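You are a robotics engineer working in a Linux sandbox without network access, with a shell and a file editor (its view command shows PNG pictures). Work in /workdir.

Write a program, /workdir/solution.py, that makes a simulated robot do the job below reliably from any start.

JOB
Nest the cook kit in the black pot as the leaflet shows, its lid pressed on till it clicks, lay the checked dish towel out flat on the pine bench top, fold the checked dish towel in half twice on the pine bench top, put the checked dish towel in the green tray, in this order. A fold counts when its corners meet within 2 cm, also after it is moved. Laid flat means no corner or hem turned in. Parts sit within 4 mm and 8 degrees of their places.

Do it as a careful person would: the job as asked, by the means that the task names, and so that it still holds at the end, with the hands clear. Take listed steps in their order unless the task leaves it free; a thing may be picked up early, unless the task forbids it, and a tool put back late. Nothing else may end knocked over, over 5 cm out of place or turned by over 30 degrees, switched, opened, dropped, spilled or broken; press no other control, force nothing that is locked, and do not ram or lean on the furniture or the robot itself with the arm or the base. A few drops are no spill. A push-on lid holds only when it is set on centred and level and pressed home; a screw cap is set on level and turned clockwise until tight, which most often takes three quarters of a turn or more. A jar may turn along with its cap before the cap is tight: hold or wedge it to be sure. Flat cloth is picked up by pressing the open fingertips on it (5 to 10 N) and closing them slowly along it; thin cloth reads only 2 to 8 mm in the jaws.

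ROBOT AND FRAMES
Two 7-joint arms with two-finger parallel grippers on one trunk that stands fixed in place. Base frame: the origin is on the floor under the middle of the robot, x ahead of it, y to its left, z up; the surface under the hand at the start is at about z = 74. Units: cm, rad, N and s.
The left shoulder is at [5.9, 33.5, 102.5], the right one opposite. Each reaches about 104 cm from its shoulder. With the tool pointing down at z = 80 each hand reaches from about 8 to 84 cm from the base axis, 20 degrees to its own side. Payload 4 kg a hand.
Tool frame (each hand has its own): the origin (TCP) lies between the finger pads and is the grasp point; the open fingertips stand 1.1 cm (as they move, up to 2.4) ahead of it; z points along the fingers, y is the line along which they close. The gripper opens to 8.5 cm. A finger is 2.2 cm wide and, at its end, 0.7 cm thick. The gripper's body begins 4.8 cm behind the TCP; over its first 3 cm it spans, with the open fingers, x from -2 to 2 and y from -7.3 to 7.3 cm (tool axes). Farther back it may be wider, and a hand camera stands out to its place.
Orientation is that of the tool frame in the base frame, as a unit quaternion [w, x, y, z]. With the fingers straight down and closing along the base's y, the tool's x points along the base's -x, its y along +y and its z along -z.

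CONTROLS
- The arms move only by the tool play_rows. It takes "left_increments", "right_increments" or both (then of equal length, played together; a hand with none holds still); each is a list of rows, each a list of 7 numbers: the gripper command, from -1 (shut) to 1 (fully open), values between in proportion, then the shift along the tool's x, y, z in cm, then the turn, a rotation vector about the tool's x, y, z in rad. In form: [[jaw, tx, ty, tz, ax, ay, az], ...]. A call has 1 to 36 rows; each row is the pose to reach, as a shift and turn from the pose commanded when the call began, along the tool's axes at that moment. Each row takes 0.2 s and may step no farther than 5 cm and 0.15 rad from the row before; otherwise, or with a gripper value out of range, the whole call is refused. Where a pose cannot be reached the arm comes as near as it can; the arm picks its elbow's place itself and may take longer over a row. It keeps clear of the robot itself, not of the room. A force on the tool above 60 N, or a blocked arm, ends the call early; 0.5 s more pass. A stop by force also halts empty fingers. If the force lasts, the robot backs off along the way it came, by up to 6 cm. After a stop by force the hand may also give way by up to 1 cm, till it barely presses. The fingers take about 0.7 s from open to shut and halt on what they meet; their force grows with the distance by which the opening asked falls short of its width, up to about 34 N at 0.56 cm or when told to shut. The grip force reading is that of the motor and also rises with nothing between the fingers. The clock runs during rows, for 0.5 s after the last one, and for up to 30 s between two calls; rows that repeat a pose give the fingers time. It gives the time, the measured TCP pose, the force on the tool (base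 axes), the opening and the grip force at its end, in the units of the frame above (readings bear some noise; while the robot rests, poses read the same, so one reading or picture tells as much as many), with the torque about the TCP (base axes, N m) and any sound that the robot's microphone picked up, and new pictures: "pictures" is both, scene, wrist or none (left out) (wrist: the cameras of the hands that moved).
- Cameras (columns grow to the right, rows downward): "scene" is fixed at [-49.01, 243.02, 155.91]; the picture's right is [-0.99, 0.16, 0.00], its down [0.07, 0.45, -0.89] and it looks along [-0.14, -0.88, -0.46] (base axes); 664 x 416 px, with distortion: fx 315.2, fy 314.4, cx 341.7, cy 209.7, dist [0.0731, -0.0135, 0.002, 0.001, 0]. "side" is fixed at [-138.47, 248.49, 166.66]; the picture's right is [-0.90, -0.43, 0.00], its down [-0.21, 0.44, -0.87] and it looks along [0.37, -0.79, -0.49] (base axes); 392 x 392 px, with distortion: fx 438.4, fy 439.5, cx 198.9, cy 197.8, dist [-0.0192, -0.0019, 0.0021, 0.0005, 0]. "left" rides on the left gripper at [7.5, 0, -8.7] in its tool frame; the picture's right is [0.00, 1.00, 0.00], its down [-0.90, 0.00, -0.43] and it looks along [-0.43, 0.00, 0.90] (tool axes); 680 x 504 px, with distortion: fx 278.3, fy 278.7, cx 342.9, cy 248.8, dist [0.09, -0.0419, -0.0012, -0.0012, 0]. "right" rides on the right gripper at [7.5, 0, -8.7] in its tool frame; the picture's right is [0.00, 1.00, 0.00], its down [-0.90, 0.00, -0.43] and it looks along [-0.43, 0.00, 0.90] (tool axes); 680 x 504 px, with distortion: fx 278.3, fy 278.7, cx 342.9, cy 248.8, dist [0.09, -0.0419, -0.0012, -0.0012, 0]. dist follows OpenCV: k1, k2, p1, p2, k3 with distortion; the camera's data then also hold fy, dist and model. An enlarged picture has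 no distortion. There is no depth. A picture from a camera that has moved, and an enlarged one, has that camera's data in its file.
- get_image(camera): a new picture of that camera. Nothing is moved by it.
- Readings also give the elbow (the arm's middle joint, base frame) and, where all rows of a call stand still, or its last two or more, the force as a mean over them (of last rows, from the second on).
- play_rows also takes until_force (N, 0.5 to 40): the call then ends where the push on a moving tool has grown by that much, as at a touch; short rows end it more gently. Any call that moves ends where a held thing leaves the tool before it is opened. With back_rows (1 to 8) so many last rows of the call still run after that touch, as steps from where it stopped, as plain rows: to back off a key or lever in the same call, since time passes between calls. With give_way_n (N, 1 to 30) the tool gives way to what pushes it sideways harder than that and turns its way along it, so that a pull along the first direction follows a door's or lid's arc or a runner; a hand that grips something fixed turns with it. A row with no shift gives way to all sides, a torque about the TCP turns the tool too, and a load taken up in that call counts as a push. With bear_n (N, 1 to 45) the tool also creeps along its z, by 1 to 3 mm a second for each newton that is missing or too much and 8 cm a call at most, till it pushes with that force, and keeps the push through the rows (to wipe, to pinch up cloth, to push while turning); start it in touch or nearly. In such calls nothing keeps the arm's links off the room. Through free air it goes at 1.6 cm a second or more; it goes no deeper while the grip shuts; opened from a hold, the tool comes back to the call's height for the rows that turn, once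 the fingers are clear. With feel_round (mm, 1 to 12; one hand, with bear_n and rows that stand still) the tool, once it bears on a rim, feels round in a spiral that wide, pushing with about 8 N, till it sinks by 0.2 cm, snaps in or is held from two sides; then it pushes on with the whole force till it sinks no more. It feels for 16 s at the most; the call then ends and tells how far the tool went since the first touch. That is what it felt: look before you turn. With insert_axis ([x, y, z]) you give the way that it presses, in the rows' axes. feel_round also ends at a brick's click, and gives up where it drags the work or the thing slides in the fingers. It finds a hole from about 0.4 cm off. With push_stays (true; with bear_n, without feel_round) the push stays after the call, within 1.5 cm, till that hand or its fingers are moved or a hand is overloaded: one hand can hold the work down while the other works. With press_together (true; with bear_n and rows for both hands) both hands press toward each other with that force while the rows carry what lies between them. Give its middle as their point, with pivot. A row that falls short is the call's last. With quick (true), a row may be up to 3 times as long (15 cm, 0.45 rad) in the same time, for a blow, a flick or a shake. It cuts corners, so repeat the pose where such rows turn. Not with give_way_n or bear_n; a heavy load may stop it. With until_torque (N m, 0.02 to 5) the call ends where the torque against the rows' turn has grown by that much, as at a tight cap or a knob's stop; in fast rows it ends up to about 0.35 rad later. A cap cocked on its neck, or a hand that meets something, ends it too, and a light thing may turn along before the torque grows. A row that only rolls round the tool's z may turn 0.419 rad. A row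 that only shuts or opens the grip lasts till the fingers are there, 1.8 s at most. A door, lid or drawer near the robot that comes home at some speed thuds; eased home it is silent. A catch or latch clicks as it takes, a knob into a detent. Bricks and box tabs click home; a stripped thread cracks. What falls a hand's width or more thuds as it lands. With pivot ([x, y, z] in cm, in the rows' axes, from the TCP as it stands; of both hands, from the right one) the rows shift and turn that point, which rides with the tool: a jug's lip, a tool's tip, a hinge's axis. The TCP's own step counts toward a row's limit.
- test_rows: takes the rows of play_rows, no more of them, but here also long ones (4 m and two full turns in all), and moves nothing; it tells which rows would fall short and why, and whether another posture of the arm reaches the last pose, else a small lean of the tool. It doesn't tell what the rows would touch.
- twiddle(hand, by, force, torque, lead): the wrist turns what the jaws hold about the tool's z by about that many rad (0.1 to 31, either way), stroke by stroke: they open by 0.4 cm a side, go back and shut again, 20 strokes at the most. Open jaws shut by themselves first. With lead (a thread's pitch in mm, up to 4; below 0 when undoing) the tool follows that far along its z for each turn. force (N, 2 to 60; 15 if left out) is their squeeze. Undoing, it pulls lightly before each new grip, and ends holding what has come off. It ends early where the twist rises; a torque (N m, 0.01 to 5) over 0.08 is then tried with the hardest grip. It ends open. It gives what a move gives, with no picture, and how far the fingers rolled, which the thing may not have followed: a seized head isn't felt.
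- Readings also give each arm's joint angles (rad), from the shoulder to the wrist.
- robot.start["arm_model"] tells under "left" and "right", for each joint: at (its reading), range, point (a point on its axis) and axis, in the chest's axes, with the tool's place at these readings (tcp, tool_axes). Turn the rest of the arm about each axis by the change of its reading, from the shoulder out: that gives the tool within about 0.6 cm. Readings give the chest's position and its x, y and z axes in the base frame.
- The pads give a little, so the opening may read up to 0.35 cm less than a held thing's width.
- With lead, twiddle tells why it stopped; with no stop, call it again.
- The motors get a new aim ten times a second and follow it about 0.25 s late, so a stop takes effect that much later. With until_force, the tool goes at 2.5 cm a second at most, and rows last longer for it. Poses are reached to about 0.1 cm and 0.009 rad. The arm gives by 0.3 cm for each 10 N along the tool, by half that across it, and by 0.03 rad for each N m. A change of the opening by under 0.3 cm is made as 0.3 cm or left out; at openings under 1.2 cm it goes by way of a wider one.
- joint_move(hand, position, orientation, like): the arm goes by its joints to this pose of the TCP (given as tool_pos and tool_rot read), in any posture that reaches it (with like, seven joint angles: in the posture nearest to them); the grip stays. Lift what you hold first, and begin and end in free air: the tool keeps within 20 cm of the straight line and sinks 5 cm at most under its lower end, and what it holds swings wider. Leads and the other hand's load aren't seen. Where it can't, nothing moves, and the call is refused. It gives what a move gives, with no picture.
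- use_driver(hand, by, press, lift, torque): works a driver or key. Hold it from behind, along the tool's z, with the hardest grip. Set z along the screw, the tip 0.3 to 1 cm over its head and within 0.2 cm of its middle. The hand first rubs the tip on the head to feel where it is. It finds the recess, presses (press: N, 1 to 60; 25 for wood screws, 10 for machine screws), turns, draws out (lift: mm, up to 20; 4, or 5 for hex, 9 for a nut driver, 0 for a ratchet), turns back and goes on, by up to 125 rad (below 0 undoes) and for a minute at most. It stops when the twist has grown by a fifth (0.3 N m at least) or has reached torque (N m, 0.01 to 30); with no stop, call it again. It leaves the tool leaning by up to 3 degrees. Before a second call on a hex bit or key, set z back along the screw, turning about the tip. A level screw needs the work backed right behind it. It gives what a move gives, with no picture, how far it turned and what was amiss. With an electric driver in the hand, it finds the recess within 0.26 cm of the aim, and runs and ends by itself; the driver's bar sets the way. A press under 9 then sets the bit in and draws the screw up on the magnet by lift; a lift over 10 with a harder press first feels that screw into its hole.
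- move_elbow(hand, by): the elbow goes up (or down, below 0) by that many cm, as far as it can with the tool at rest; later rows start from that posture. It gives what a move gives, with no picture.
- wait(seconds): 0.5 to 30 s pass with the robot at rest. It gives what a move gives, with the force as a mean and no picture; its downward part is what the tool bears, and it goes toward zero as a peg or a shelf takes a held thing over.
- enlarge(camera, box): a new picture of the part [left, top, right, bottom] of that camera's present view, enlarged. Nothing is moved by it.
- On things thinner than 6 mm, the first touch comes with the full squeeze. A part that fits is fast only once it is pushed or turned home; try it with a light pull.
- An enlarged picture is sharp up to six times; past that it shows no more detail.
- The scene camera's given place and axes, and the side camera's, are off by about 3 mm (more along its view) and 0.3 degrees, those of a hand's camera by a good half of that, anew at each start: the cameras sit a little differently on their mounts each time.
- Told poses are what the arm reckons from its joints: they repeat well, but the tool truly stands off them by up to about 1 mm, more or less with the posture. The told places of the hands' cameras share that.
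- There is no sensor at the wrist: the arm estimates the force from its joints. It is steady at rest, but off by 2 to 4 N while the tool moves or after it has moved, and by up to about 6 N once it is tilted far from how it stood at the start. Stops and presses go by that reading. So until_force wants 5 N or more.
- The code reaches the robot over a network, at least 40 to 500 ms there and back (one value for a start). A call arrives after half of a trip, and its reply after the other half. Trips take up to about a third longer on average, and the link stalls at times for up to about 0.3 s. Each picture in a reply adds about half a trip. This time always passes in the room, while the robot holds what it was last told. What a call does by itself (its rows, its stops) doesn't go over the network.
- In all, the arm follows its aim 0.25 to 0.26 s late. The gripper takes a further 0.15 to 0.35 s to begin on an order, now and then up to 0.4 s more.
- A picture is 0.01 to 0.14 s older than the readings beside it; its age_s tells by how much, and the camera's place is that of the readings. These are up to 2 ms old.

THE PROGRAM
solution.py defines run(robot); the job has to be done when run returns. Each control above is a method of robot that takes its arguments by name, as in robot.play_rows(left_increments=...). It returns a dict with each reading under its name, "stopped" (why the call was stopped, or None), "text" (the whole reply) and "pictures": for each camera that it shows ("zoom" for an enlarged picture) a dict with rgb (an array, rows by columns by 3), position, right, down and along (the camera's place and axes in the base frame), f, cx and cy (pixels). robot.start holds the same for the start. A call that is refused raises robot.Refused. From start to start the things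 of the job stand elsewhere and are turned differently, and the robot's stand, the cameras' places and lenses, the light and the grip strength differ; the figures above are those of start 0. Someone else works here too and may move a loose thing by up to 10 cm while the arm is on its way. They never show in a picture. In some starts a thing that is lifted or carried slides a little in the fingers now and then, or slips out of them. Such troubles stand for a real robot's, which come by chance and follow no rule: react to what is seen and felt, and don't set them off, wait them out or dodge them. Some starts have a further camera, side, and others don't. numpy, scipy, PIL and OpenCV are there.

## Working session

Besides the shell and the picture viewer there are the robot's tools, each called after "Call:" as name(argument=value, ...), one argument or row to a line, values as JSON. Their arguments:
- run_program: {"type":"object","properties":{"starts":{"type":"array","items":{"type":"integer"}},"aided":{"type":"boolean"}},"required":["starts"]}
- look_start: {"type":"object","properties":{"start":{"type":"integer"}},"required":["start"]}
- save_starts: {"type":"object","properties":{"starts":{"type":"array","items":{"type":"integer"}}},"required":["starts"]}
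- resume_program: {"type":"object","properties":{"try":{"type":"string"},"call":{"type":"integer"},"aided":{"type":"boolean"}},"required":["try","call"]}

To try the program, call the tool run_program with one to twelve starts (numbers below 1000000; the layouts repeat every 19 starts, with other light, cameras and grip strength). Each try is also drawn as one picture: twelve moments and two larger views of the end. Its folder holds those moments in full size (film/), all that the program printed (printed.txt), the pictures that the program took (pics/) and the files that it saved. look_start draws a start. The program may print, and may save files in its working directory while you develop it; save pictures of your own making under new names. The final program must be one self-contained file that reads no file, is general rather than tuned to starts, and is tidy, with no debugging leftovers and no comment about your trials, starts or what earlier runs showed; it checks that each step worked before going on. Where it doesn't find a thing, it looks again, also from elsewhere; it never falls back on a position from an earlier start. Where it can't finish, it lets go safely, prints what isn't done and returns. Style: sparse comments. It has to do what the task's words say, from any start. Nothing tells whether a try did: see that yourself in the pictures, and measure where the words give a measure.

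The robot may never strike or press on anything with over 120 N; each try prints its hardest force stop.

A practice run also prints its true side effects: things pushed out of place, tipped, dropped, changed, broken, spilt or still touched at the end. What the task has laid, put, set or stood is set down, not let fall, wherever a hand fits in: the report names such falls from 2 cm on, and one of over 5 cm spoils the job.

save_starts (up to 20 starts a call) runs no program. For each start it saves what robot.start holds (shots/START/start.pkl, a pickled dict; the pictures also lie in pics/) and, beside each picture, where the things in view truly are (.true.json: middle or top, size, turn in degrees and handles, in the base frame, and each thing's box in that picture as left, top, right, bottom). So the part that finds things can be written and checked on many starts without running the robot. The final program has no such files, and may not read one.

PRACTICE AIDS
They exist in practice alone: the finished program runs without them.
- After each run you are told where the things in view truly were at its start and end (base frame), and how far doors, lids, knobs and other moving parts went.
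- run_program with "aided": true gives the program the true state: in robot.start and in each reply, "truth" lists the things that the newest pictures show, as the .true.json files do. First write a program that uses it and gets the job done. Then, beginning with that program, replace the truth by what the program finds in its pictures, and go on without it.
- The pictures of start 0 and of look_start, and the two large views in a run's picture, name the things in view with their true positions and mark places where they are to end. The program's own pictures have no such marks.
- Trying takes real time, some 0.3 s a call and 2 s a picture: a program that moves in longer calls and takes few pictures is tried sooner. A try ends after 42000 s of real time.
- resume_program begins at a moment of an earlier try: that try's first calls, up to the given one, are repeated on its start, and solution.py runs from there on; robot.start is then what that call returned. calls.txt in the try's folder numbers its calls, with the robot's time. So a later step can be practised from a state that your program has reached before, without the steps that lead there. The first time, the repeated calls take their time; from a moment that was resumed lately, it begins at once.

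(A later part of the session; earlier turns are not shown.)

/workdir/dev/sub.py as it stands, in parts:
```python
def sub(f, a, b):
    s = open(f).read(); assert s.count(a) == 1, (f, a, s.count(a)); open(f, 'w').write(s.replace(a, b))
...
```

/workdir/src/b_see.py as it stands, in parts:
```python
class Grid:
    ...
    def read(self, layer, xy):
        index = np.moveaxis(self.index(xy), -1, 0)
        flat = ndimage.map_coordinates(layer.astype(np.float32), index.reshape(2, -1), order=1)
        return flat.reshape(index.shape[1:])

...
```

```bash
cd /workdir && sed -n 225,345p src/g_towel.py
```

```text
        self.lay(np.argmax(np.array(corner.hems) @ (held - corner.tip)), 1)

    def lay(self, hem, way):
        """Hang the towel from the held hem and draw it onto the bench, away from the robot (way 1) or toward it."""
        fingers = self.fingers
        right, depth = 5.3 + SIZE[hem] / 2, SIZE[1 - hem]

        def line(out, rise, span):
            return Line(at(self.place(out, right), BENCH + rise), np.pi / 2, span)

        fingers.carry(line(24, depth - 6, min(fingers.line().span, SIZE[hem] - 9)))
        span = fingers.stretch(SIZE[hem] - 6.3)
        log('  lay', hem, way, span)
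        if way > 0:
            end = depth + 1 - 4.0 * (hem == 0)
            fingers.carry(line(12, depth + 2, span), line(-4, depth + 2, span), line(-4, depth - 7, span))
        else:
            end = 6.0
            fingers.carry(line(36, depth + 2, span), line(48, depth + 1, span))
            self.arms.pause(1.0)
        fingers.carry(line(end - 9 * way, 8, span), line(end + 0.5 * way, 3.5, span), line(end - 1.2 * way, 0.6, span + 0.3), step=2.0)
        fingers.spread(HANDS, 4.3, {hand: (3.3 * way, 2.2 * SIDE[hand]) for hand in HANDS})
        laid(hem, way)

    def best_hem(self, corners):
        """The two neighbouring corners to lay the towel by: (hem, way, pinches), or None."""
        options = []
        for a, b in permutations(corners, 2):
            for hem in (0, 1):
                along, length = unit(b.tip - a.tip), norm(b.tip - a.tip)
                inward = a.hems[1 - hem] + b.hems[1 - hem]
                if min(a.hems[hem] @ along, -b.hems[hem] @ along) < 0.8 or norm(inward) < 1.4 \
                        or not 0.72 < length / SIZE[hem] < 1.06:
                    continue
                way, turn = np.sign(across(along) @ -inward), wrap(np.pi / 2 - angle_of(-along))
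                stations = [(self.place(out, 6), turn) for out in (0, 40)], [(self.place(out, 38), turn) for out in (0, 40)]
                pinches = {hand: self.corner_pinch(*pair) for hand, pair in zip(HANDS, zip((a, b), stations))}
                if abs(turn) < (2.0 if way > 0 else 1.0) and all(
                        self.in_lane(pinch.place, 2.0) and self.pose_for(hand, pinch) for hand, pinch in pinches.items()):
                    cost = a.flaw + b.flaw + 0.03 * abs(turn) + 0.25 * (way < 0) - 0.03 * hem + self.random.normal(0, 0.02)
                    cost += 0.1 * (hem in self.hems_tried[-1:])
                    options.append((cost, hem, way, pinches))
        return min(options, key=lambda option: option[0])[1:] if options else None

    def lay_out(self, cloth, lattice):
        self.lays, self.pulls, self.fewest_faults = self.lays + 1, 0, self.MENDABLE
        corners = cloth.corners()
        if lattice.shape[:2] == tuple(CHECKS):
            corners = sheet_corners(lattice, corners)
        choice = self.best_hem(corners) if len(self.hems_tried) < 4 and np.isfinite(lattice[..., 0]).sum() > 50 else None
        if choice:
            self.hems_tried.append(choice[0])
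            self.take(cloth, choice[2])
            self.lay(*choice[:2])
        else:
            self.hems_tried.clear()
            self.shake_out(cloth)

    @staticmethod
    def diagonals(lattice):
        """The ends of the shorter diagonal of the flat towel, and by how much it is shorter."""
        ends = [sheet_fit(lattice, cell * (CHECKS - 1))[0] for cell in np.array([(0, 0), (1, 1), (0, 1), (1, 0)])]
        short, long = sorted((ends[:2], ends[2:]), key=lambda pair: norm(pair[0] - pair[1]))
        return short, norm(long[0] - long[1]) - norm(short[0] - short[1])

    def stroke_apart(self, strokes, gap):
        """Press lightly on two opposite corners, and stroke each from its place by its shift."""
        arms = self.arms
        if not self.in_lane([place + shift for place, shift in strokes], 1.8).all():
            raise Upset('out of reach')
        strokes = dict(zip(HANDS, sorted(strokes, key=lambda stroke: -stroke[0][1])))
        poses = self.poses_for({hand: Pinch(place, angle_of(shift), gap, (), 1.2) for hand, (place, shift) in strokes.items()})
        self.approach(poses)
        self.fingers.press(poses, 3)
        arms.both({hand: arms.pose(hand).shifted(*shift) for hand, (_, shift) in strokes.items()}, step=0.3, bear_n=3)
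        self.fingers.withdraw(HANDS)

    def pull_square(self, lattice):
        """Stroke the skewed towel outward along its shorter diagonal."""
        (a, b), lack = self.diagonals(lattice)
        log('RESULT square', lack)
        self.stroke_apart([(end - 2.7 * way, (0.3 + 0.5 * lack) * way) for end, way in ((a, unit(a - b)), (b, unit(b - a)))], 2.0)

    def pull_pleat(self, cloth, lattice):
        """Stroke the worst corner out to where it belongs, while the opposite one is held."""
        worst = np.argmax([corner.flaw for corner in sheet_corners(lattice, cloth.corners())])
        cell = np.array(divmod(worst, 2)) * (CHECKS - 1)
        goal, opposite = (sheet_fit(lattice, end, 20.0)[0] for end in (cell, CHECKS - 1 - cell))
        way = unit(goal - opposite)
        reach = cloth.points @ way
        place = cloth.points[reach > reach.max() - 2.4].mean(0)
        log('RESULT pleat', place, goal - place)
        self.stroke_apart([(place, goal + 1.8 * way - place), (opposite + 2.7 * way, -0.2 * way)], 1.0)

    # ------------------------------------------------------------ folding

    def line_pinches(self, ends, gap):
        """Pinches at the two ends of a line, both ridges along it."""
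        left, right = sorted(ends, key=lambda end: -end @ heading(0.75 * np.pi))
        ridge, span = angle_of(left - right), norm(left - right)
        return {hand: Pinch(end, ridge, gap, None, 0.15, float(self.fingers.splay(hand, 0.0, span)[0]))
                for hand, end in zip(HANDS, (left, right))}

    def flatten_crease(self, hand, onward):
        """Let go of a standing crease and tip it over."""
        self.arms.jaws([hand], [2.0] * 2)
        self.arms.move(hand, self.arms.pose(hand).shifted(*onward * 2.6), step=0.7)
        self.fingers.withdraw([hand])

    def fold_first(self, cloth, lattice):
        """Lift the towel by its middle line and draw it on askew, so that one corner juts over the bench's edge.

        The left hand keeps its end of the crease.
        """
        TAG[0] = 'fold1'
        arms, fingers, edge, onward = self.arms, self.fingers, self.bench.edge, heading(self.SKEW)
        self.take(cloth, self.line_pinches([sheet_fit(lattice, (column, 5))[0] for column in (0, 8)], 4.8))
        here, high = fingers.line(), BENCH + SIZE[1] / 2 + 2
        end = vec(edge - self.OVERHANG + onward @ (SIZE[1] / 2 - 1.5, SIZE[0] / 2), self.left_limit - 22.5)

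        def line(back, z, turn=0.0):
```

```bash
cd /workdir && cat src/a_core.py src/e_hands.py
```

```text
"""Nest the cook kit, then flatten the dish towel, fold it twice and lay it in the tray."""
from collections import namedtuple
from functools import partial
from itertools import permutations

import cv2
import numpy as np
from scipy import ndimage, optimize
from scipy.spatial.transform import Rotation

BENCH = 74.0
HANDS = ('left', 'right')
SIDE = {'left': 1.0, 'right': -1.0}
SHOULDER = {hand: np.array([5.9, 33.5 * SIDE[hand], 102.5]) for hand in HANDS}
UPPER_ARM, FOREARM, WRIST_LENGTH = 42.1, 31.4, 31.0
WRIST_RANGE, WRIST_BEND = (25.4, 72.6), 1.92
CAMERA_OUT, CAMERA_BACK = 7.5, 8.7
OPEN = 8.5
DOWN = np.diag([-1.0, 1.0, -1.0])


class Failed(Exception):
    """A step cannot be finished."""


# ---------------------------------------------------------------- geometry

def vec(*values):
    return np.array(values, float)


def at(xy, z):
    return vec(xy[0], xy[1], z)


def norm(v):
    return float(np.linalg.norm(v))


def unit(v):
    return np.asarray(v, float) / max(norm(v), 1e-9)


def heading(angle):
    return vec(np.cos(angle), np.sin(angle))


def angle_of(v):
    return float(np.arctan2(v[1], v[0]))


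def across(v):
    return vec(-v[1], v[0])


def wrap(angle, near=0.0, period=2 * np.pi):
    return near + (angle - near + period / 2) % period - period / 2


def tip_ahead(gap):
    """How far the fingertips stand ahead of the TCP at this opening."""
    return np.sqrt(5.75 ** 2 - (gap / 2 - 0.57) ** 2) - 3.32


class Pose(namedtuple('Pose', 'p yaw gap lean', defaults=[(0.0, 0.0)])):
    """TCP place, turn about the vertical, opening, and the way the fingers lean (rad).

    At yaw 0 the fingers close along y and the camera stands out toward -x.
    """

    @property
    def matrix(self):
        tilt = Rotation.from_rotvec([self.lean[1], -self.lean[0], 0.0])
        return (tilt * Rotation.from_euler('z', self.yaw)).as_matrix() @ DOWN

    def but(self, **changes):
        return self._replace(**changes)

    def shifted(self, x=0.0, y=0.0, z=0.0):
        return self.but(p=self.p + vec(x, y, z))

    def blend(self, other, t):
        return Pose(self.p + (other.p - self.p) * t, self.yaw + (other.yaw - self.yaw) * t, other.gap,
                    np.add(self.lean, np.subtract(other.lean, self.lean) * t))


def easy_yaw(hand, xy):
    """The yaw in the middle of the wrist's range: the camera points away from the shoulder."""
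    return angle_of(np.subtract(xy[:2], SHOULDER[hand][:2])) + np.pi * SIDE[hand]


def unwound(hand, pose):
    return pose.but(yaw=wrap(pose.yaw, easy_yaw(hand, pose.p)))


def twist(hand, xy, yaw):
    return abs(wrap(yaw - easy_yaw(hand, xy)))


def wrist_offset(hand, pose):
    return pose.p - pose.matrix[:, 2] * WRIST_LENGTH - SHOULDER[hand]


def reachable(hand, pose):
    """Whether the wrist is in the arm's range, and not bent too far with the elbow up."""
    offset = wrist_offset(hand, pose)
    distance = norm(offset)
    if not WRIST_RANGE[0] <= distance <= WRIST_RANGE[1]:
        return False
    dip = np.arccos((distance ** 2 + FOREARM ** 2 - UPPER_ARM ** 2) / (2 * distance * FOREARM))
    slope = np.arcsin(offset[2] / distance) - dip
    return at(unit(offset[:2]) * np.cos(slope), np.sin(slope)) @ pose.matrix[:, 2] > np.cos(WRIST_BEND)


def within_reach(hand, pose, limit=0.9):
    """The pose with the least further lean that the arm can reach."""
    outward = unit((pose.p - SHOULDER[hand])[:2])
    way = -outward if norm(wrist_offset(hand, pose)) < WRIST_RANGE[0] else outward
    for lean in np.arange(0.0, limit, 0.02):
        leaned = pose.but(lean=np.add(pose.lean, way * lean))
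        if reachable(hand, leaned):
            break
    return leaned


def camera_pose(hand, xy, height, yaw, gap=OPEN):
    """The pose that puts the hand's camera at this place, looking down."""
    pose = Pose(at(xy, height), yaw, gap)
    for _ in range(3):
        pose = pose.but(p=at(xy, height) - pose.matrix @ vec(CAMERA_OUT, 0.0, -CAMERA_BACK))
        pose = within_reach(hand, pose.but(lean=(0.0, 0.0)))
    return pose


def aimed_pose(hand, target, height, yaw=np.pi):
    """The pose that has this place on the bench in the middle of the camera's free view."""
    xy = vec(*target[:2])
    for _ in range(8):
        pose = camera_pose(hand, xy, height, yaw)
        ray = pose.matrix @ vec(-0.155, 0.0, 1.0)
        xy += 0.5 * (target[:2] - xy - ray[:2] * (BENCH - height) / ray[2])
    return pose


# ---------------------------------------------------------------- pictures

class View:
    """A picture with its camera."""

    def __init__(self, picture, correction=(0.0, 0.0, 0.0)):
        self.rgb = np.asarray(picture['rgb'], np.float32)
        self.origin = np.asarray(picture['position'], float) + correction
        self.axes = np.array([picture['right'], picture['down'], picture['along']], float)
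        self.focal = vec(picture['f'], picture.get('fy', picture['f']))
        self.centre = vec(picture['cx'], picture['cy'])
        self.dist = np.asarray(picture.get('dist', np.zeros(5)), float)

    def project(self, points):
        local = (np.asarray(points, float) - self.origin) @ self.axes.T
        depth = np.maximum(local[..., 2], 1e-3)
        x, y = local[..., 0] / depth, local[..., 1] / depth
        r2 = x * x + y * y
        k1, k2, p1, p2, k3 = self.dist
        radial = 1 + r2 * (k1 + r2 * (k2 + r2 * k3))
        u = x * radial + 2 * p1 * x * y + p2 * (r2 + 2 * x * x)
        v = y * radial + p1 * (r2 + 2 * y * y) + 2 * p2 * x * y
        pixels = np.stack([u, v], -1) * self.focal + self.centre
        pixels[r2 > 2.2] = -1e4
        return pixels

    def sample(self, points):
        """Colours at a 2-D array of points, and which of them the picture holds."""
        pixels = self.project(points).astype(np.float32)
        height, width = self.rgb.shape[:2]
        seen = (pixels >= 1).all(-1) & (pixels[..., 0] < width - 2) & (pixels[..., 1] < height - 2)
        colours = cv2.remap(self.rgb, pixels[..., 0], pixels[..., 1], cv2.INTER_LINEAR,
                            borderMode=cv2.BORDER_REPLICATE)
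        return colours, seen

    def past_fingers(self, points, gap=0.0):
        """Which of the points lie in the part of the picture that the fingers leave free."""
        column, row = np.moveaxis((self.project(points) - self.centre) / self.focal, -1, 0)
        return (row < 0.13) | (row < 0.55) & (abs(column) < 0.04 * (gap - 0.8))


# ---------------------------------------------------------------- the arms

class Arms:
    def __init__(self, robot):
        self.robot = robot
        self.last = robot.start
        self.gap = {hand: OPEN for hand in HANDS}
        self.mount = {hand: np.zeros(3) for hand in HANDS}
        self.sounds = []

    def note(self, reply):
        self.last = reply
        self.sounds += [line for line in reply['text'].splitlines() if line.startswith('heard')]
        return reply['stopped']

    def matrix(self, hand):
        w, x, y, z = self.last[hand + '_tool_rot']
        return Rotation.from_quat([x, y, z, w]).as_matrix()

    def pose(self, hand):
        matrix = self.matrix(hand)
        lean = unit(matrix[:2, 2]) * np.arccos(np.clip(-matrix[2, 2], -1, 1))
        upright = Rotation.from_rotvec([-lean[1], lean[0], 0.0]).as_matrix() @ matrix
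        yaw = np.arctan2(-upright[0, 1], upright[1, 1])
        return unwound(hand, Pose(vec(*self.last[hand + '_tool_pos']), yaw, self.gap[hand], lean))

    def width(self, hand):
        return self.last[hand + '_finger_gap']

    def squeeze(self, hand):
        return self.last[hand + '_grip_force']

    def force(self, hand):
        return vec(*self.last[hand + '_force'])

    def rows(self, hand, poses):
        p, matrix = self.pose(hand).p, self.matrix(hand)
        return [[float(np.clip(2 * pose.gap / OPEN - 1, -1, 1)), *map(float, matrix.T @ (pose.p - p)),
                 *map(float, Rotation.from_matrix(matrix.T @ pose.matrix).as_rotvec())] for pose in poses]

    def paths(self, legs, step, turn_step=0.13):
        """Rows along straight legs, each a {hand: pose}."""
        here = {hand: self.pose(hand) for hand in legs[0]}
        paths = {hand: [] for hand in here}
        for leg in legs:
            leg = {hand: unwound(hand, goal) for hand, goal in leg.items()}
            count = 1
            for hand, goal in leg.items():
                turn = abs(goal.yaw - here[hand].yaw) + norm(np.subtract(goal.lean, here[hand].lean))
                count = max(count, int(np.ceil(max(norm(goal.p - here[hand].p) / step, turn / turn_step))))
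            for hand, goal in leg.items():
                paths[hand] += [here[hand].blend(goal, (i + 1) / count) for i in range(count)]
                here[hand] = goal
        return paths

    def play(self, paths, **options):
        """Run equally long lists of poses; returns why they were stopped, or None."""
        while any(paths.values()):
            paths = self.paths([{hand: path[i] for hand, path in paths.items()}
                                for i in range(len(next(iter(paths.values()))))], 4.9, 0.148)
            part = {hand: path[:21] for hand, path in paths.items()}
            paths = {hand: path[21:] for hand, path in paths.items()}
            stopped = self.note(self.robot.play_rows(
                **{hand + '_increments': self.rows(hand, path) for hand, path in part.items()}, **options))
            self.gap.update({hand: path[-1].gap for hand, path in part.items()})
            if stopped:
                return stopped
            if 'out of reach' in self.last['text'] and any(
                    norm(self.pose(hand).p - path[-1].p) > 1.5 for hand, path in part.items()):
                return 'out of reach'
        return None

    def both(self, *legs, step=4.0, **options):
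        return self.play(self.paths(legs, step), **options)

    def move(self, hand, *poses, step=4.0, **options):
        return self.both(*[{hand: pose} for pose in poses], step=step, **options)

    def jaws(self, hands, gaps, **options):
        rows = [[float(np.clip(2 * gap / OPEN - 1, -1, 1))] + [0.0] * 6 for gap in gaps]
        self.gap.update({hand: gaps[-1] for hand in hands})
        return self.note(self.robot.play_rows(**{hand + '_increments': rows for hand in hands}, **options))

    def travel(self, hand, goal, height, **options):
        """Up to the height, across, and down to the goal."""
        here = self.pose(hand)
        poses = [within_reach(hand, goal.but(p=at(goal.p, max(height, goal.p[2]))))]
        if here.p[2] < height - 0.5:
            poses.insert(0, within_reach(hand, here.but(p=at(here.p, height))))
        if goal.p[2] < height - 0.01:
            poses.append(within_reach(hand, goal))
        return self.move(hand, *poses, **options)

    def settle(self, hand, goal):
        """Take out what a move left over."""
        if norm(goal.p - self.pose(hand).p) > 0.07:
            self.move(hand, goal)

    def pause(self, seconds):
        self.note(self.robot.wait(seconds=seconds))

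    def square_up(self, hand, pose):
        """Go to a pose in free air by the joints, with the elbow up and the wrist unwound."""
        pose = unwound(hand, pose)
        easy = easy_yaw(hand, pose.p)
        like = [-SIDE[hand] * wrap(easy - np.pi), 0.4, 0.0, 1.5, 0.0, 1.3, SIDE[hand] * (easy - pose.yaw)]
        x, y, z, w = map(float, Rotation.from_matrix(pose.matrix).as_quat())
        try:
            self.note(self.robot.joint_move(hand=hand, position=pose.p.tolist(), orientation=[w, x, y, z],
                                            like=[float(angle) for angle in like]))
        except self.robot.Refused:
            log('square_up refused')
            self.move(hand, pose.but(gap=self.gap[hand]))

    def look(self, hand, box=None):
        if box is None:
            picture = self.robot.get_image(camera=hand)['pictures'][hand]
        else:
            picture = self.robot.enlarge(camera=hand, box=[int(v) for v in box])['pictures']['zoom']
        return View(picture, self.matrix(hand) @ self.mount[hand])


# ---------------------------------------------------------------- handling cloth

# Two pinches on a level line: its middle, its direction from the right hand to the left, and its length.
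Line = namedtuple('Line', 'middle angle span')


class Upset(Exception):
    """The cloth has moved, was missed or has slipped."""


def tip_pose(hand, tip, yaw, gap, lean=(0.0, 0.0)):
    """The pose that has the fingertips at this place, leaning further if it must to reach."""
    pose = Pose(tip, yaw, gap, lean)
    for _ in range(2):
        pose = within_reach(hand, pose.but(p=tip - pose.matrix[:, 2] * tip_ahead(gap), lean=lean))
    return pose.but(p=tip - pose.matrix[:, 2] * tip_ahead(gap))


def finger_pose(lower_tip, yaw, gap, lean):
    """The leaning pose that has the tip of the lower finger at this place."""
    pose = Pose(lower_tip, yaw, gap, lean)
    _, closing, ahead = pose.matrix.T
    return pose.but(p=lower_tip + closing * np.sign(closing[2]) * gap / 2 - ahead * tip_ahead(gap))


def pinch_pose(hand, place, yaw, gap, obstacles, slack=0.7, lean=0.0):
    """The nearest pose to this one that keeps both fingertips level on the bench; None if there is none."""
    choices = [(more, turn) for more in np.arange(-12, 13) * 0.05 for turn in np.linspace(-slack, slack, 15)]
    for more, turn in sorted(choices, key=lambda pair: abs(pair[0]) + abs(pair[1])):
        pose = Pose(at(place, BENCH + 0.2), yaw + turn, gap, (lean + more) * heading(yaw + turn))
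        pose = pose.but(p=pose.p + vec(0, 0, 1.1 * abs(np.sin(lean + more))) - pose.matrix[:, 2] * tip_ahead(gap))
        if reachable(hand, pose) and clearance(pose, obstacles) > 0.8:
            return pose
    return None


def least_twisted(hand, angle, stations):
    """This angle or its opposite, whichever winds the wrist less at the stations (place, turn by then)."""
    return min((angle, angle + np.pi), key=lambda yaw: max(twist(hand, xy, yaw + turn) for xy, turn in stations))


class Fingers:
    """Pinches, carries and lays cloth."""

    def __init__(self, arms):
        self.arms = arms

    def tip(self, hand):
        pose = self.arms.pose(hand)
        return pose.p + pose.matrix[:, 2] * tip_ahead(self.arms.width(hand))

    def holding(self, hand):
        return self.arms.gap[hand] == 0 and self.arms.width(hand) > 0.08

    def stroke(self, hands, gap, press, rows):
        """Open or close steadily with the fingertips pressed on the bench."""
        paths = {}
        for hand in hands:
            here = self.arms.pose(hand)
            paths[hand] = [here.but(p=here.p - here.matrix[:, 2] * (tip_ahead(now) - tip_ahead(here.gap)), gap=now)
                           for now in [*np.linspace(here.gap, gap, rows + 1)[1:], gap]]
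        self.arms.play(paths, bear_n=press)
        self.arms.gap.update(dict.fromkeys(hands, gap))

    def press(self, poses, force):
        """Set the fingertips down on the cloth."""
        arms = self.arms
        arms.both({hand: within_reach(hand, pose.shifted(z=3)) for hand, pose in poses.items()})
        arms.both({hand: pose.shifted(z=0.2) for hand, pose in poses.items()}, step=0.5, until_force=force + 4)
        arms.play({hand: [arms.pose(hand).but(gap=pose.gap)] * 7 for hand, pose in poses.items()}, bear_n=force)

    def pinch(self, poses, press, thinnest=0.165, thickest=0.62):
        """Press the open fingertips on the cloth and close them along it; returns the hands that hold."""
        arms, hands = self.arms, list(poses)
        self.press(poses, press)
        self.stroke(hands, 0.0, press, 10)
        arms.both({hand: arms.pose(hand).shifted(z=0.4) for hand in hands})
        for _ in range(4):
            log('  pinched', *['%s %.2f/%.0f' % (hand[0], arms.width(hand), arms.squeeze(hand)) for hand in hands])
            weak = [hand for hand in hands if self.holding(hand) and (arms.squeeze(hand) < 15 or arms.width(hand) > thickest)]
            if not weak:
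                break
            arms.jaws(weak, [max(arms.width(hand) for hand in weak) + 0.4, 0.0, 0.0])
        return [hand for hand in hands if self.holding(hand) and arms.width(hand) > thinnest]

    def spread(self, hands, gap, wipes=None):
        """Let go on the bench, smoothing out what was pinched up, and lift the hands."""
        arms = self.arms
        arms.jaws(hands, [0.0] * 4, bear_n=3)
        self.stroke(hands, gap, 3, 6)
        if wipes:
            arms.both({hand: arms.pose(hand).shifted(*wipes[hand]) for hand in hands}, step=0.5, bear_n=3)
        self.withdraw(hands)

    def withdraw(self, hands, rise=9.0):
        self.arms.both({hand: within_reach(hand, self.arms.pose(hand).shifted(z=rise)) for hand in hands}, step=2.5)

    def line(self):
        left, right = self.tip('left'), self.tip('right')
        return Line((left + right) / 2, wrap(angle_of(left - right), np.pi / 2), norm((left - right)[:2]))

    def check(self, hands, stopped):
        if not all(self.holding(hand) for hand in hands) or stopped and 'force on the tool changed' not in stopped:
            raise Upset(stopped)

    def lead(self, hand, *tips, turn=0.0, step=4.0):
        """Move one pinch through these places."""
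        yaw = self.arms.pose(hand).yaw + turn
        self.check([hand], self.arms.move(hand, *[tip_pose(hand, tip, yaw, self.arms.gap[hand]) for tip in tips], step=step))

    def carry(self, *lines, step=3.0, **options):
        """Move both pinches through these lines; the hands turn with the line."""
        here = self.line()
        start = {hand: self.arms.pose(hand) for hand in HANDS}
        turns = {hand: start[hand].yaw - here.angle for hand in HANDS}
        slope = self.tip('left')[2] - here.middle[2]
        paths = {hand: [] for hand in HANDS}
        for goal in lines:
            swing = abs(goal.angle - here.angle)
            length = norm(goal.middle - here.middle) + (swing * here.span + abs(goal.span - here.span)) / 2
            count = int(np.ceil(max((length + abs(slope)) / step, swing / 0.09, 1)))
            for t in np.arange(1, count + 1) / count:
                middle, angle, span = (a + (b - a) * t for a, b in zip(here, goal))
                for hand in HANDS:
                    tip = middle + SIDE[hand] * at(heading(angle) * span / 2, slope * (1 - t))
                    lean = self.splay(hand, angle, span, tip[2])
                    paths[hand].append(tip_pose(hand, tip, angle + turns[hand], self.arms.gap[hand], lean))
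            here, slope = goal, 0.0
        stopped = self.arms.play(paths, **options)
        self.check(HANDS, stopped)
        return stopped

    @staticmethod
    def splay(hand, angle, span, z=BENCH):
        """The lean that keeps two arms apart when their pinches are close, or raised one behind the other."""
        close = heading(angle) * 0.2 * ramp(span, 24, 19)
        behind = vec(0, 0.25) * np.cos(angle) ** 2 * ramp(z - BENCH, 5, 16)
        return -SIDE[hand] * (close + behind)

    def stretch(self, limit):
        """Draw the hands apart until the cloth between them is taut; returns their distance."""
        if self.carry(self.line()._replace(span=limit), step=0.5, until_force=7):
            self.carry(self.line()._replace(span=self.line().span - 0.9))
        return self.line().span
```

```bash
cd /workdir && sed -n 344,366p src/g_towel.py && cat src/d_cloth.py src/h_run.py
```

```text
        def line(back, z, turn=0.0):
            return Line(at(end - back * onward, z), np.pi / 2 + turn, here.span)

        off = (end[0] - edge + 3) / onward[0]
        fingers.carry(here._replace(middle=at(here.middle, high)), line(off - 15, high), line(off, high), step=2.5)
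        arms.pause(0.8)
        fingers.carry(line(off, high - 7), *[line(back, BENCH + rise, self.SKEW) for back, rise in ((7, 4), (1, 1.5), (0, 0.8))], step=1.5)
        self.layers, self.lays, self.hems_tried = 2, 0, []
        self.flatten_crease('right', onward)

    def halved(self):
        """The corner that juts out, if the towel lies in two neat layers."""
        TAG[0] = 'halved'
        cloth = self.cloth('right', self.bench.look('right', vec(self.bench.edge + 10, self.left_limit - 27), 112))
        lattice = facing(cloth.lattice())
        folds('fold1')
        if lattice.shape[0] != CHECKS[0] or lattice.shape[1] < 5 or np.isnan(lattice[:, :4, 0]).sum() > 4:
            raise Upset('not halved')
        juts = [cloth.jut(lattice[:, 1:3]), cloth.jut(lattice[::-1, :2]), cloth.jut(lattice.swapaxes(0, 1))]
        log('RESULT juts', juts)
        place, right, onward = sheet_fit(lattice, (0, 0.5))
        tip = place - unit(right) * (PITCH / 2 + juts[0]) - onward


# ---------------------------------------------------------------- seeing the towel

PITCH = 3.96
CHECKS = np.array([9, 11])
SIZE = CHECKS * PITCH
WHITE, PALE, DARK = 0.3, 0.75, 1.04

# A corner: its tip, the directions of its short and its long hem, and how unlike a flat corner it looks.
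Corner = namedtuple('Corner', 'tip hems flaw')


def weave(along, over):
    """The towel's blueness at a place measured from a crossing, along and across the dark stripe."""
    pale, dark = (ramp(abs(wrap(distance, 0.0, PITCH)), 0.8, 0.35) for distance in (along, over))
    return WHITE + np.maximum(pale * (PALE - WHITE), dark * (DARK - WHITE))


def widened(grid, mask, radius):
    return ndimage.distance_transform_edt(~mask) * grid.cell <= radius


class Cloth:
    """What a picture shows of the towel, taken as lying on the bench."""

    def __init__(self, view, pine, low, high, gap=OPEN, z=BENCH + 0.3):
        self.grid = grid = Grid(low, high, 0.2)
        points = grid.points(z)
        colours, seen = view.sample(points)
        self.seen = seen & view.past_fingers(points, gap)
        tint = tints(colours, pine)
        self.blue = np.clip(tint[..., BLUE] - tint[..., RED], 0, DARK) * ramp(tint[..., BLUE], -0.1, 0.05) * self.seen
        self.stripes = ndimage.binary_opening((self.blue > 0.55) & (tint[..., BLUE] > 0.3), iterations=1)
        labels, count = ndimage.label(~widened(grid, ~widened(grid, self.stripes, 2.4), 2.4))
        sizes = np.bincount(labels[self.stripes], minlength=count + 2)[1:]
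        self.mask = ndimage.binary_fill_holes(labels == sizes.argmax() + 1)
        self.area = self.mask.sum() * grid.cell ** 2
        self.points = grid.xy[self.mask]

    def best_matches(self, scores, floor, spacing):
        """Places, layer numbers and values of the local best of a stack of score maps."""
        best, which = scores.max(0), scores.argmax(0)
        peaks = (best == ndimage.maximum_filter(best, int(spacing / self.grid.cell))) & (best > floor)
        return zip(self.grid.xy[peaks], which[peaks], best[peaks])

    def crossings(self):
        """Places where two stripes cross flat, and the dark stripe's direction at each."""
        offsets, weight = self.grid.disc(1.7)
        mean = correlate(self.blue, weight)
        spread = np.sqrt(np.maximum(correlate(self.blue ** 2, weight) - mean ** 2, 0.02))
        angles, scores = np.arange(30) * np.pi / 30, []
        for angle in angles:
            pattern = weave(offsets @ heading(angle), offsets @ across(heading(angle)))
            pattern -= (pattern * weight).sum()
            scores.append(correlate(self.blue, pattern * weight / np.sqrt((pattern ** 2 * weight).sum())) / spread)
        found = list(self.best_matches(np.array(scores) * self.mask, 0.78, 4.6))
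        return np.reshape([xy for xy, _, _ in found], (-1, 2)), [heading(angles[k]) for _, k, _ in found]

    def lattice(self):
        """The largest unbroken patch of crossings, as an array of places by column and row (nan: none)."""
        places, ways = self.crossings()
        free, best = set(range(len(places))), {(0, 0): vec(np.nan, np.nan)}
        while free:
            first = free.pop()
            patch, queue = {(0, 0): places[first]}, [((0, 0), ways[first])]
            for cell, way in queue:
                for step in ((1, 0), (-1, 0), (0, 1), (0, -1)):
                    onward = step[0] * way + step[1] * across(way)
                    offsets = places - patch[cell]
                    misses = np.hypot((offsets @ onward - PITCH + 0.3) / 1.1, offsets @ across(onward) / 1.2)
                    k, there = misses.argmin(), (cell[0] + step[0], cell[1] + step[1])
                    if misses[k] < 1 and k in free and there not in patch and abs(ways[k] @ way) > 0.85:
                        free.remove(k)
                        patch[there] = places[k]
                        queue.append((there, ways[k] * np.sign(ways[k] @ way)))
            best = max(best, patch, key=len)
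        cells = np.array(list(best)) - np.min(list(best), axis=0)
        lattice = np.full((*(cells.max(0) + 1), 2), np.nan)
        lattice[tuple(cells.T)] = list(best.values())
        return lattice

    def corners(self):
        """The corners that lie fairly flat with bare bench beside them, best first."""
        offsets, _ = self.grid.disc(5.6)
        shapes, flaws = [], []
        for angle in np.arange(48) * np.pi / 24:
            ways = heading(angle), across(heading(angle))
            a, b = offsets @ ways[0], offsets @ ways[1]
            inside = ramp(np.minimum(a, b) + PITCH / 2, -0.2, 0.2)
            weight = np.maximum(abs(a + 0.1), abs(b + 0.1)) < 2.9
            beside = (abs(np.minimum(a, b) + 3.4) < 0.6) & (np.maximum(a, b) < 3.5)
            weight = weight / weight.sum()
            energy = correlate(self.blue ** 2, weight)
            clutter = correlate(self.stripes | ~self.seen, beside / beside.sum())
            for hems, pattern in ((ways, weave(a, b) * inside), (ways[::-1], weave(b, a) * inside)):
                error = energy - 2 * correlate(self.blue, weight * pattern) + (weight * pattern ** 2).sum()
                flaws.append(np.sqrt(np.maximum(error, 0)) + clutter)
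                shapes.append(hems)
        found = [Corner(xy - PITCH / 2 * (shapes[k][0] + shapes[k][1]), shapes[k], -float(score))
                 for xy, k, score in self.best_matches(-np.array(flaws) - ~self.mask, -0.25, 8.0)]
        return sorted(found, key=lambda corner: corner.flaw)

    def short_stubs(self, lattice):
        """How many stripes end short of where the hem should be."""
        count = 0
        for rows in (lattice, lattice[::-1], lattice.swapaxes(0, 1), lattice.swapaxes(0, 1)[::-1]):
            outer = np.where(np.isnan(rows[0]), 2 * rows[1] - rows[2], rows[0])
            inner = np.where(np.isnan(rows[1]), (outer + rows[2]) / 2, rows[1])
            for end, before in zip(outer[1:-1], inner[1:-1]):
                way = unit(end - before)
                spots = end + 1.4 * way + np.outer([-0.4, 0.0, 0.4], across(way))
                count += not (np.isfinite(spots).all() and self.grid.read(self.blue, spots).max() > 0.5)
        return count

    def faults(self, lattice):
        """How many crossings and stripe ends of the flat towel are missing, and its worst corner's flaw."""
        if lattice.shape[:2] != tuple(CHECKS):
            return np.inf, 1.0
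        flaws = [corner.flaw for corner in sheet_corners(lattice, self.corners())]
        log('  faults', np.isnan(lattice[..., 0]).sum(), self.short_stubs(lattice), flaws)
        return np.isnan(lattice[..., 0]).sum() + 2 * self.short_stubs(lattice), max(flaws)

    def jut(self, rows):
        """How far any layer's stripes reach past the hem that belongs to the first of these rows of crossings."""
        steps, reaches = np.arange(0.8, 6.0, 0.05), []
        for end, before in zip(rows[0], rows[1]):
            if np.isfinite(end + before).all():
                way = unit(end - before)
                spots = end + steps[:, None, None] * way + np.outer(np.linspace(-1.5, 1.5, 13), across(way))
                blue = self.grid.read(self.blue, spots).max(1)
                reaches.append(steps[blue > (WHITE + blue[0]) / 2].max(initial=0.0))
        return float(np.median(reaches or [0.0])) + 0.12 - PITCH / 2

    def fan(self, corner):
        """How far any layer sticks out past this corner of the top one, against each of its hems."""
        steps, reaches = np.arange(-1.5, 4.0, 0.05), []
        for inward, along in (corner.hems, corner.hems[::-1]):
            spots = corner.tip - steps[:, None, None] * inward + np.outer(np.linspace(-2, 2.5, 24), along)
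            covered = (self.grid.read(self.blue, spots) > 0.6 * WHITE).sum(1) >= 3
            reaches.append(steps[np.argmin(covered) if not covered.all() else -1])
        return vec(*reaches)

    def shift_from(self, earlier, place):
        """How far the cloth round this place has moved since an earlier picture, or None if it is unlike."""
        offsets = np.moveaxis(np.mgrid[-30:31, -30:31], 0, -1) * 0.2
        shared = self.grid.read(self.seen, place + offsets) > 0.99
        now = self.grid.read(blur(self.blue, 1.5), place + offsets)[shared]
        before = blur(earlier.blue, 1.0)
        best = np.zeros(2)
        for step in (0.25, 0.04):
            shifts = best + np.moveaxis(np.mgrid[-5:6, -5:6], 0, -1).reshape(-1, 2) * step
            scores = [np.nan_to_num(np.corrcoef(now, earlier.grid.read(before, place + offsets[shared] - shift))[0, 1])
                      for shift in shifts]
            best = shifts[np.argmax(scores)]
        log('  shift', best, max(scores))
        return best if max(scores) > 0.6 else None

    def innermost(self):
        return self.grid.peak(ndimage.distance_transform_edt(self.mask))[0]

    def outline(self):
        return rectangle(self.points)


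def sheet_fit(lattice, cell, reach=0.8):
    """The place of a lattice cell and the steps along columns and rows there, from the crossings round it."""
    cells = np.argwhere(np.isfinite(lattice[..., 0]))
    weight = np.exp(-np.linalg.norm(cells - cell, axis=1) / reach)[:, None]
    terms = np.column_stack([np.ones(len(cells)), cells - cell])
    return np.linalg.lstsq(terms * weight, lattice[tuple(cells.T)] * weight, rcond=None)[0]


def facing(lattice):
    """The lattice of a folded towel with its columns from left to right and its rows from near to far."""
    if min(lattice.shape[:2]) < 2:
        return lattice
    _, right, onward = sheet_fit(lattice, np.array(lattice.shape[:2]) / 2)
    return lattice[::-1 if right[1] > 0 else 1, ::-1 if onward[0] < 0 else 1]


def sheet_corners(lattice, found):
    """The corners of a whole lattice: as found where they lie flat, else where they belong."""
    corners = []
    for signs in ((1, 1), (1, -1), (-1, 1), (-1, -1)):
        place, *steps = sheet_fit(lattice, np.where(np.array(signs) > 0, 0, CHECKS - 1))
        hems = tuple(sign * unit(step) for sign, step in zip(signs, steps))
        missing = np.isnan(lattice[::signs[0], ::signs[1], 0][:2, :2])
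        spare = Corner(place - PITCH / 2 * (hems[0] + hems[1]), hems, 0.25 + 0.06 * missing.sum())
        near = [corner for corner in found if norm(corner.tip - spare.tip) < 2 and not missing[0, 0]]
        corners.append(near[0] if near else spare)
    return corners


def upper_corner(lattice, found):
    """The farthest corner of the layer that lies on top, or None if too little of that shows."""
    if np.isfinite(lattice[..., 0]).sum() < 8 or min(lattice.shape[:2]) < 2:
        return None
    place, *steps = sheet_fit(lattice, np.unravel_index(np.nanargmax(lattice[..., 0]), lattice.shape[:2]))
    hems = tuple(-np.sign(step[0]) * unit(step) for step in steps)
    spare = Corner(place - PITCH / 2 * (hems[0] + hems[1]), hems, 0.25)
    return next((corner for corner in found if norm(corner.tip - spare.tip) < 5), spare)


# ---------------------------------------------------------------- the job

def run(robot):
    arms = Arms(robot)
    for hand, lookout in zip(HANDS, ((56, 24), (56, -36))):
        arms.square_up(hand, camera_pose(hand, lookout, 126, np.pi))
    pine = pine_colour(arms.look('left'))
    kit = Kit(arms)
    try:
        kit.run()
        log('RESULT kit ok')
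        TAG[0] = 'bench'
        bench = Bench(arms, kit.pot, pine)
        bench.survey()
    except Failed as failure:
        print(f'Not done: {failure}; the towel is not laid flat, folded or put in the tray.')
        return
    for step in (Towel(arms, bench).run, bench.return_tray):
        try:
            step()
        except Failed as failure:
            print(f'Not done: {failure}.')
    arms.move('right', within_reach('right', arms.pose('right').shifted(z=10)))
    quad('final')
```

```bash
cd /workdir && cp -r src dev/src_118 && cat > /tmp/e.py <<'EOF'
import sys; sys.path.insert(0,'dev')
from sub import sub, between
print(open('dev/sub.py').read())
EOF
python3 /tmp/e.py; cat dev/f3.py; cat dev/story.py; python3 dev/f3.py 113 turned,released,checked,slid,gripped,laid,stowed | head -60
```

```text
def sub(f, a, b):
    s = open(f).read(); assert s.count(a) == 1, (f, a, s.count(a)); open(f, 'w').write(s.replace(a, b))
def between(f, a, b, new):
    s = open(f).read(); assert s.count(a) == 1, (f, a, s.count(a)); i = s.index(a); j = s.index(b, i) if b else len(s); open(f, 'w').write(s[:i] + new + s[j:])

import re, sys, glob, ast, numpy as np
for f in sorted(glob.glob('/workdir/runs/%s*/log.txt' % sys.argv[1])):
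    tip=np.zeros(2); f1=g=jut=aim=''; stage=0
    for l in open(f):
        if 'fold1 bottom-top' in l: f1 = l.split('bottom-top')[1].strip().replace(', ', ','); stage=0
        if 'corner grip' in l: g = ' '.join(l.split('grip')[1].split()[:3])
        if 'RESULT pick' in l: aim += ' '+' '.join(l.split()[-2:])
        if 'RESULT aim [' in l: tip = np.array(ast.literal_eval(l.split('aim ')[1].split(']')[0] + ']'))
        if 'RESULT fan' in l: fan=l.split('fan ')[1].split(']')[0]+']'
        for tag in sys.argv[2].split(','):
            if 'RESULT %s max' % tag in l:
                C = np.array(ast.literal_eval(re.search(r'\[\[.*\]\]', l).group(0))); m=np.array(ast.literal_eval(re.search(r'at (\[.*\])', l).group(1)))
                if stage == 0: print(f[-11:-8], 'call', l.split()[0][1:], f1, 'grip', g, aim); aim=''; stage=1
                if abs(m[1] - tip[1]) < 8: C += m - [*tip, 0]
                else: C = np.column_stack([-C[:,1], C[:,0], C[:,2]+m[2]])
                print('    ', tag[:3], ' '.join('(%4.1f %4.1f %3.1f)' % tuple(c) for c in C), 'max', l.split('max')[1].split()[0], 'top', l.split()[-1], fan if tag=='checked' else g if tag=='gripped' else '')
import glob,re,sys
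for f in sorted(glob.glob('/workdir/runs/%s*/log.txt'%sys.argv[1])):
    out=[]; last=None
    for l in open(f):
        t=re.match(r'\[(\d+) (\d+)s',l); t=int(t.group(2)) if t else 0
        if 'pinched' in l: last=l.split('pinched')[1].split(); last=''.join(x.split('/')[0] for x in last)
        if ' span ' in l: out.append('s%.0f'%float(l.split()[-1]))
        if 'UPSET' in l: out.append('U:'+l.split('UPSET')[1].strip()[:14].replace(' ','_'))
        if ']   lay ' in l: w=l.split('lay')[1].split(); out.append('L%s%s'%(w[0],'+' if float(w[1])>0 else '-'))
        if 'state towel' in l: out.append('(%s)'%l.split(' top')[0].split()[-1][-3:])
        if '  faults' in l: w=l.split('faults')[1].split(); out.append('f%d/%.2f'%(int(w[0])+2*int(w[1]),max(eval('['+l.split('[')[-1]))))
        if 'RESULT pleat' in l: out.append('P')
        if 'RESULT square' in l: out.append('Q'+l.split()[-1][:3])
        if '] mounts' in l: out.append('FLAT@%d'%t)
        if 'kit ok' in l: out.append('kit@%d'%t)
        if 'RESULT fan' in l: out.append('fan'+l.split('fan ')[1].split(']')[0].replace(' ','')+']')
        if 'RESULT checked' in l: out.append('chk'+l.split('max')[1].split()[0])
        if 'SUCCESS' in l: out.append('OK@%d'%t)
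    print(f[-11:-8],' '.join(out))
148 call 436 L [0.2,1.8,-0.8] R [-0.2,0.7,-0.8] grip 0.90 0.24 18.90  aim 3.10
     tur ( 1.9  1.2 3.9) ( 0.3  1.0 0.1) ( 0.2  0.5 1.1) ( 1.0  2.1 2.8) max 4.1 top 3.9 
     rel ( 1.3 -0.1 1.6) ( 0.3  1.0 0.1) ( 0.3  0.3 0.9) ( 0.9  0.5 1.0) max 2.1 top 2.5 
     che ( 1.1  0.1 1.1) ( 0.3  1.1 0.1) ( 0.1  0.4 0.6) ( 0.8  0.6 0.7) max 1.6 top 2.5 [0.5, 0.7]
     sli ( 0.5 -0.5 -0.5) (-0.3  0.8 -1.4) (-0.3 -0.2 -1.1) ( 0.2 -0.0 -0.6) max 1.8 top 2.5 
     gri ( 0.2 -0.9 3.1) (-0.1  0.8 2.6) (-0.2 -0.1 3.1) ( 0.0  0.1 2.8) max 1.8 top 3.2 0.89 0.41 45.20
     lai ( 0.1 -0.9 4.5) (-0.0  0.8 4.1) (-0.2 -0.1 4.5) ( 0.1  0.1 4.3) max 1.7 top 4.7 
     sto ( 0.7 -0.5 1.2) (-0.7  0.9 0.5) (-0.5 -0.2 1.0) ( 0.6 -0.0 0.8) max 2.1 top 3.3 
     che ( 0.7 -0.5 1.2) (-0.7  0.9 0.5) (-0.5 -0.2 1.0) ( 0.6 -0.0 0.8) max 2.1 top 3.3 [0.3, 1.1]
150 call 335 L [0.3,-0.2,-0.8] R [0.3,-0.3,-0.5] grip 1.10 0.29 20.80  aim 3.50
     tur ( 0.6 -0.1 0.3) ( 1.2  2.2 3.0) ( 0.9  2.0 3.2) ( 0.3  0.3 0.8) max 3.7 top 3.2 
     rel ( 0.5 -0.1 0.1) ( 1.2  0.7 1.7) ( 1.2  0.2 1.0) ( 0.3  0.4 0.5) max 1.9 top 2.1 
     che ( 0.5 -0.1 0.1) ( 0.7  0.4 0.7) ( 1.0 -0.6 0.5) ( 0.2  0.4 0.3) max 1.2 top 1.9 [0.75, 0.3]
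     sli (-0.1  0.0 -1.4) ( 0.1  0.3 0.0) ( 0.5 -0.5 -1.1) (-0.4  0.2 -0.8) max 1.4 top 1.9 
     gri ( 0.1  0.2 2.7) (-0.1  0.2 3.2) ( 0.4 -0.8 2.8) (-0.3  0.5 3.0) max 1.5 top 3.2 0.96 0.45 20.40
     lai ( 0.1  0.1 4.1) (-0.1  0.2 4.5) ( 0.3 -0.9 4.2) (-0.2  0.5 4.5) max 1.5 top 4.6 
     sto (-0.5 -0.2 0.5) ( 0.2  0.8 1.5) ( 0.8 -0.7 1.0) (-0.6  0.2 1.0) max 1.7 top 2.8 
     che (-0.5 -0.2 0.5) ( 0.2  0.8 1.5) ( 0.8 -0.7 1.0) (-0.6  0.2 1.0) max 1.7 top 2.8 [1.35, 0.95]
     sto (-0.5 -0.2 0.5) ( 0.2  0.8 1.5) ( 0.8 -0.7 1.0) (-0.6  0.2 1.0) max 1.7 top 2.8 
152 call 409 L [0.1,0.0,-1.0] R [0.8,-0.1,0.0] grip 0.87 0.24 38.00  aim 3.50
     tur ( 1.1  2.1 3.5) ( 0.9  0.0 0.3) ( 0.2  0.3 0.6) ( 1.0  2.1 3.5) max 3.8 top 3.5 
     rel ( 0.2  0.4 1.8) ( 0.8  0.0 0.3) ( 0.2  0.4 0.6) ( 0.3  0.5 0.7) max 1.7 top 2.3 
     che (-0.5 -0.2 0.9) ( 0.8  0.0 0.1) ( 0.1  0.2 0.1) (-0.3 -0.3 0.1) max 1.5 top 2.5 [0.25, 0.15]
     sli (-0.5 -0.3 0.6) ( 0.7  0.3 -0.5) ( 0.0  0.3 -0.4) (-0.3 -0.3 -0.5) max 1.7 top 2.5 
     gri (-0.5 -0.1 3.2) ( 0.8  0.4 1.5) ( 0.1  0.4 2.2) (-0.2 -0.5 2.7) max 2.2 top 3.2 0.91 0.37 38.20
     lai (-0.5 -0.1 4.6) ( 0.8  0.3 2.9) ( 0.0  0.3 3.6) (-0.2 -0.5 4.1) max 2.2 top 4.6 
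     sto (-0.2 -0.0 1.7) ( 0.4  0.3 0.5) (-0.1  0.2 0.6) (-0.1 -0.4 0.6) max 1.4 top 3.8 
     che (-0.2 -0.0 1.7) ( 0.4  0.3 0.5) (-0.1  0.2 0.6) (-0.1 -0.4 0.6) max 1.4 top 3.8 [0.4, 0.25]
153 call 455 L [0.7,1.4,-1.1] R [-2.0,0.9,-0.5] grip 0.89 0.29 10.60  aim 3.50
     tur ( 1.4  1.6 3.7) (-1.4  1.4 0.1) ( 0.3 -0.1 0.8) ( 0.6  2.6 2.6) max 4.6 top 3.7 
     rel ( 0.7  1.2 1.3) (-1.5  1.4 0.1) ( 0.2 -0.0 0.8) ( 0.5  1.8 0.6) max 2.5 top 2.8 
155 call 411 L [0.2,-0.1,-0.1] R [0.5,-0.4,-0.3] grip 0.93 0.24 40.30  aim 3.50
     tur ( 1.0  2.1 3.5) ( 0.5 -0.3 0.0) ( 0.4  0.1 0.9) ( 0.7  2.0 3.5) max 4.3 top 3.6 
     rel ( 6.0 -2.2 0.2) ( 1.6  0.0 0.1) ( 1.5  0.4 0.7) ( 6.0 -1.2 1.0) max 5.1 top 2.7 
155 call 563 L [0.0,0.0,-0.3] R [1.0,0.9,-1.5] grip 0.90 0.24 40.00  aim 3.50
     tur ( 1.2  1.9 3.8) ( 2.4  0.8 0.5) ( 0.8 -0.2 1.4) ( 1.1  1.9 3.7) max 3.7 top 3.8 
     rel ( 0.2  0.6 3.1) ( 2.0  0.7 0.5) ( 0.5 -0.4 1.2) ( 0.6 -0.8 1.7) max 3.2 top 3.1 
     che (-0.2  0.1 1.5) ( 2.1  0.7 0.3) ( 0.3 -0.5 0.5) ( 0.6 -1.8 0.8) max 3.0 top 2.1 [1.75, 0.3]
156 call 315 L [0.2,-0.4,-0.2] R [0.4,-0.6,-0.6] grip 0.89 0.24 26.50  aim 3.10
     tur ( 0.4  1.6 3.2) (-0.2  0.8 0.6) ( 0.1  0.1 0.1) ( 0.6  2.0 2.9) max 3.5 top 3.4 
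     rel ( 0.8 -1.2 0.8) (-0.2  0.8 0.7) (-0.0  0.1 0.1) ( 0.8  0.4 1.0) max 2.2 top 2.3 
     che ( 0.8 -1.3 0.8) (-0.2  0.8 0.7) (-0.0  0.2 0.1) ( 0.7  0.4 0.7) max 2.3 top 2.3 [1.7, 1.1]
156 call 456 L [-0.9,1.1,-0.5] R [0.5,-0.5,-0.5] grip 1.15 0.28 8.40  aim 3.50
     tur ( 1.0  1.9 3.2) (-0.5  1.0 0.6) (-0.2  0.4 0.1) ( 1.6  2.6 2.5) max 3.7 top 3.5 
     rel ( 0.6  0.9 1.1) (-0.6  1.1 0.6) (-0.2  0.4 0.1) ( 1.1  1.9 0.8) max 2.1 top 2.4 
     che ( 0.5  0.9 0.9) (-0.6  1.1 0.6) (-0.2  0.4 0.1) ( 1.0  1.9 0.7) max 2.0 top 2.4 [1.8, 1.15]
157 call 268 L [-0.9,-0.4,0.0] R [0.7,0.0,-0.1] grip 0.69 0.24 38.20  aim 3.10
     tur ( 0.2  0.2 0.4) ( 1.0  2.0 3.0) ( 2.0  1.8 3.2) ( 0.7  0.1 0.1) max 3.8 top 3.2 
     rel ( 0.1  0.2 0.3) ( 0.7  0.6 1.5) ( 0.9  0.3 1.6) ( 0.6  0.1 0.1) max 1.5 top 3.1 
     che ( 0.1  0.2 0.3) ( 0.6  0.6 0.9) ( 0.7 -0.4 1.0) ( 0.6  0.1 0.1) max 1.1 top 3.2 [0.3, 0.45]
     sli (-0.4  0.0 -0.2) (-0.0  0.4 0.5) ( 0.4 -0.6 0.4) ( 0.2  0.1 -0.6) max 1.2 top 3.1 
     gri (-0.3  0.1 3.1) (-0.1  0.6 2.9) ( 0.3 -0.7 3.0) ( 0.2  0.1 2.5) max 1.4 top 3.1 1.07 0.43 38.20
     lai (-0.3  0.3 4.5) (-0.1  0.6 4.4) ( 0.2 -0.8 4.4) ( 0.2 -0.0 4.0) max 1.4 top 4.5 
     sto (-0.4 -0.1 1.0) ( 0.0  0.9 1.5) ( 0.4 -0.3 1.6) (-0.1 -0.4 0.5) max 1.6 top 3.5 
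     che (-0.4 -0.1 1.0) ( 0.0  0.9 1.5) ( 0.4 -0.3 1.6) (-0.1 -0.4 0.5) max 1.6 top 3.5 [0.35, 0.65]
     sto (-0.4 -0.1 1.0) ( 0.0  0.9 1.5) ( 0.4 -0.3 1.6) (-0.1 -0.4 0.5) max 1.6 top 3.5 
157 call 475 L [-0.2,0.2,-0.4] R [0.6,-0.2,-0.1] grip 0.87 0.24 37.70  aim 3.10
     tur ( 0.5 -0.2 1.0) ( 0.7  1.8 3.5) ( 0.8  1.8 3.7) ( 0.9 -0.4 0.1) max 4.2 top 3.7 
     rel ( 0.0 -0.1 0.2) ( 0.0 -0.6 1.2) (-0.2 -0.5 2.2) ( 0.4 -0.3 0.1) max 2.2 top 3.2 
     che (-0.5  0.1 0.2) (-1.0 -2.2 0.1) (-1.9 -1.2 0.4) ( 0.0 -0.3 0.1) max 2.4 top 3.3 [0.8, 0.1]Exception ignored on flushing sys.stdout:
BrokenPipeError: [Errno 32] Broken pipe
```

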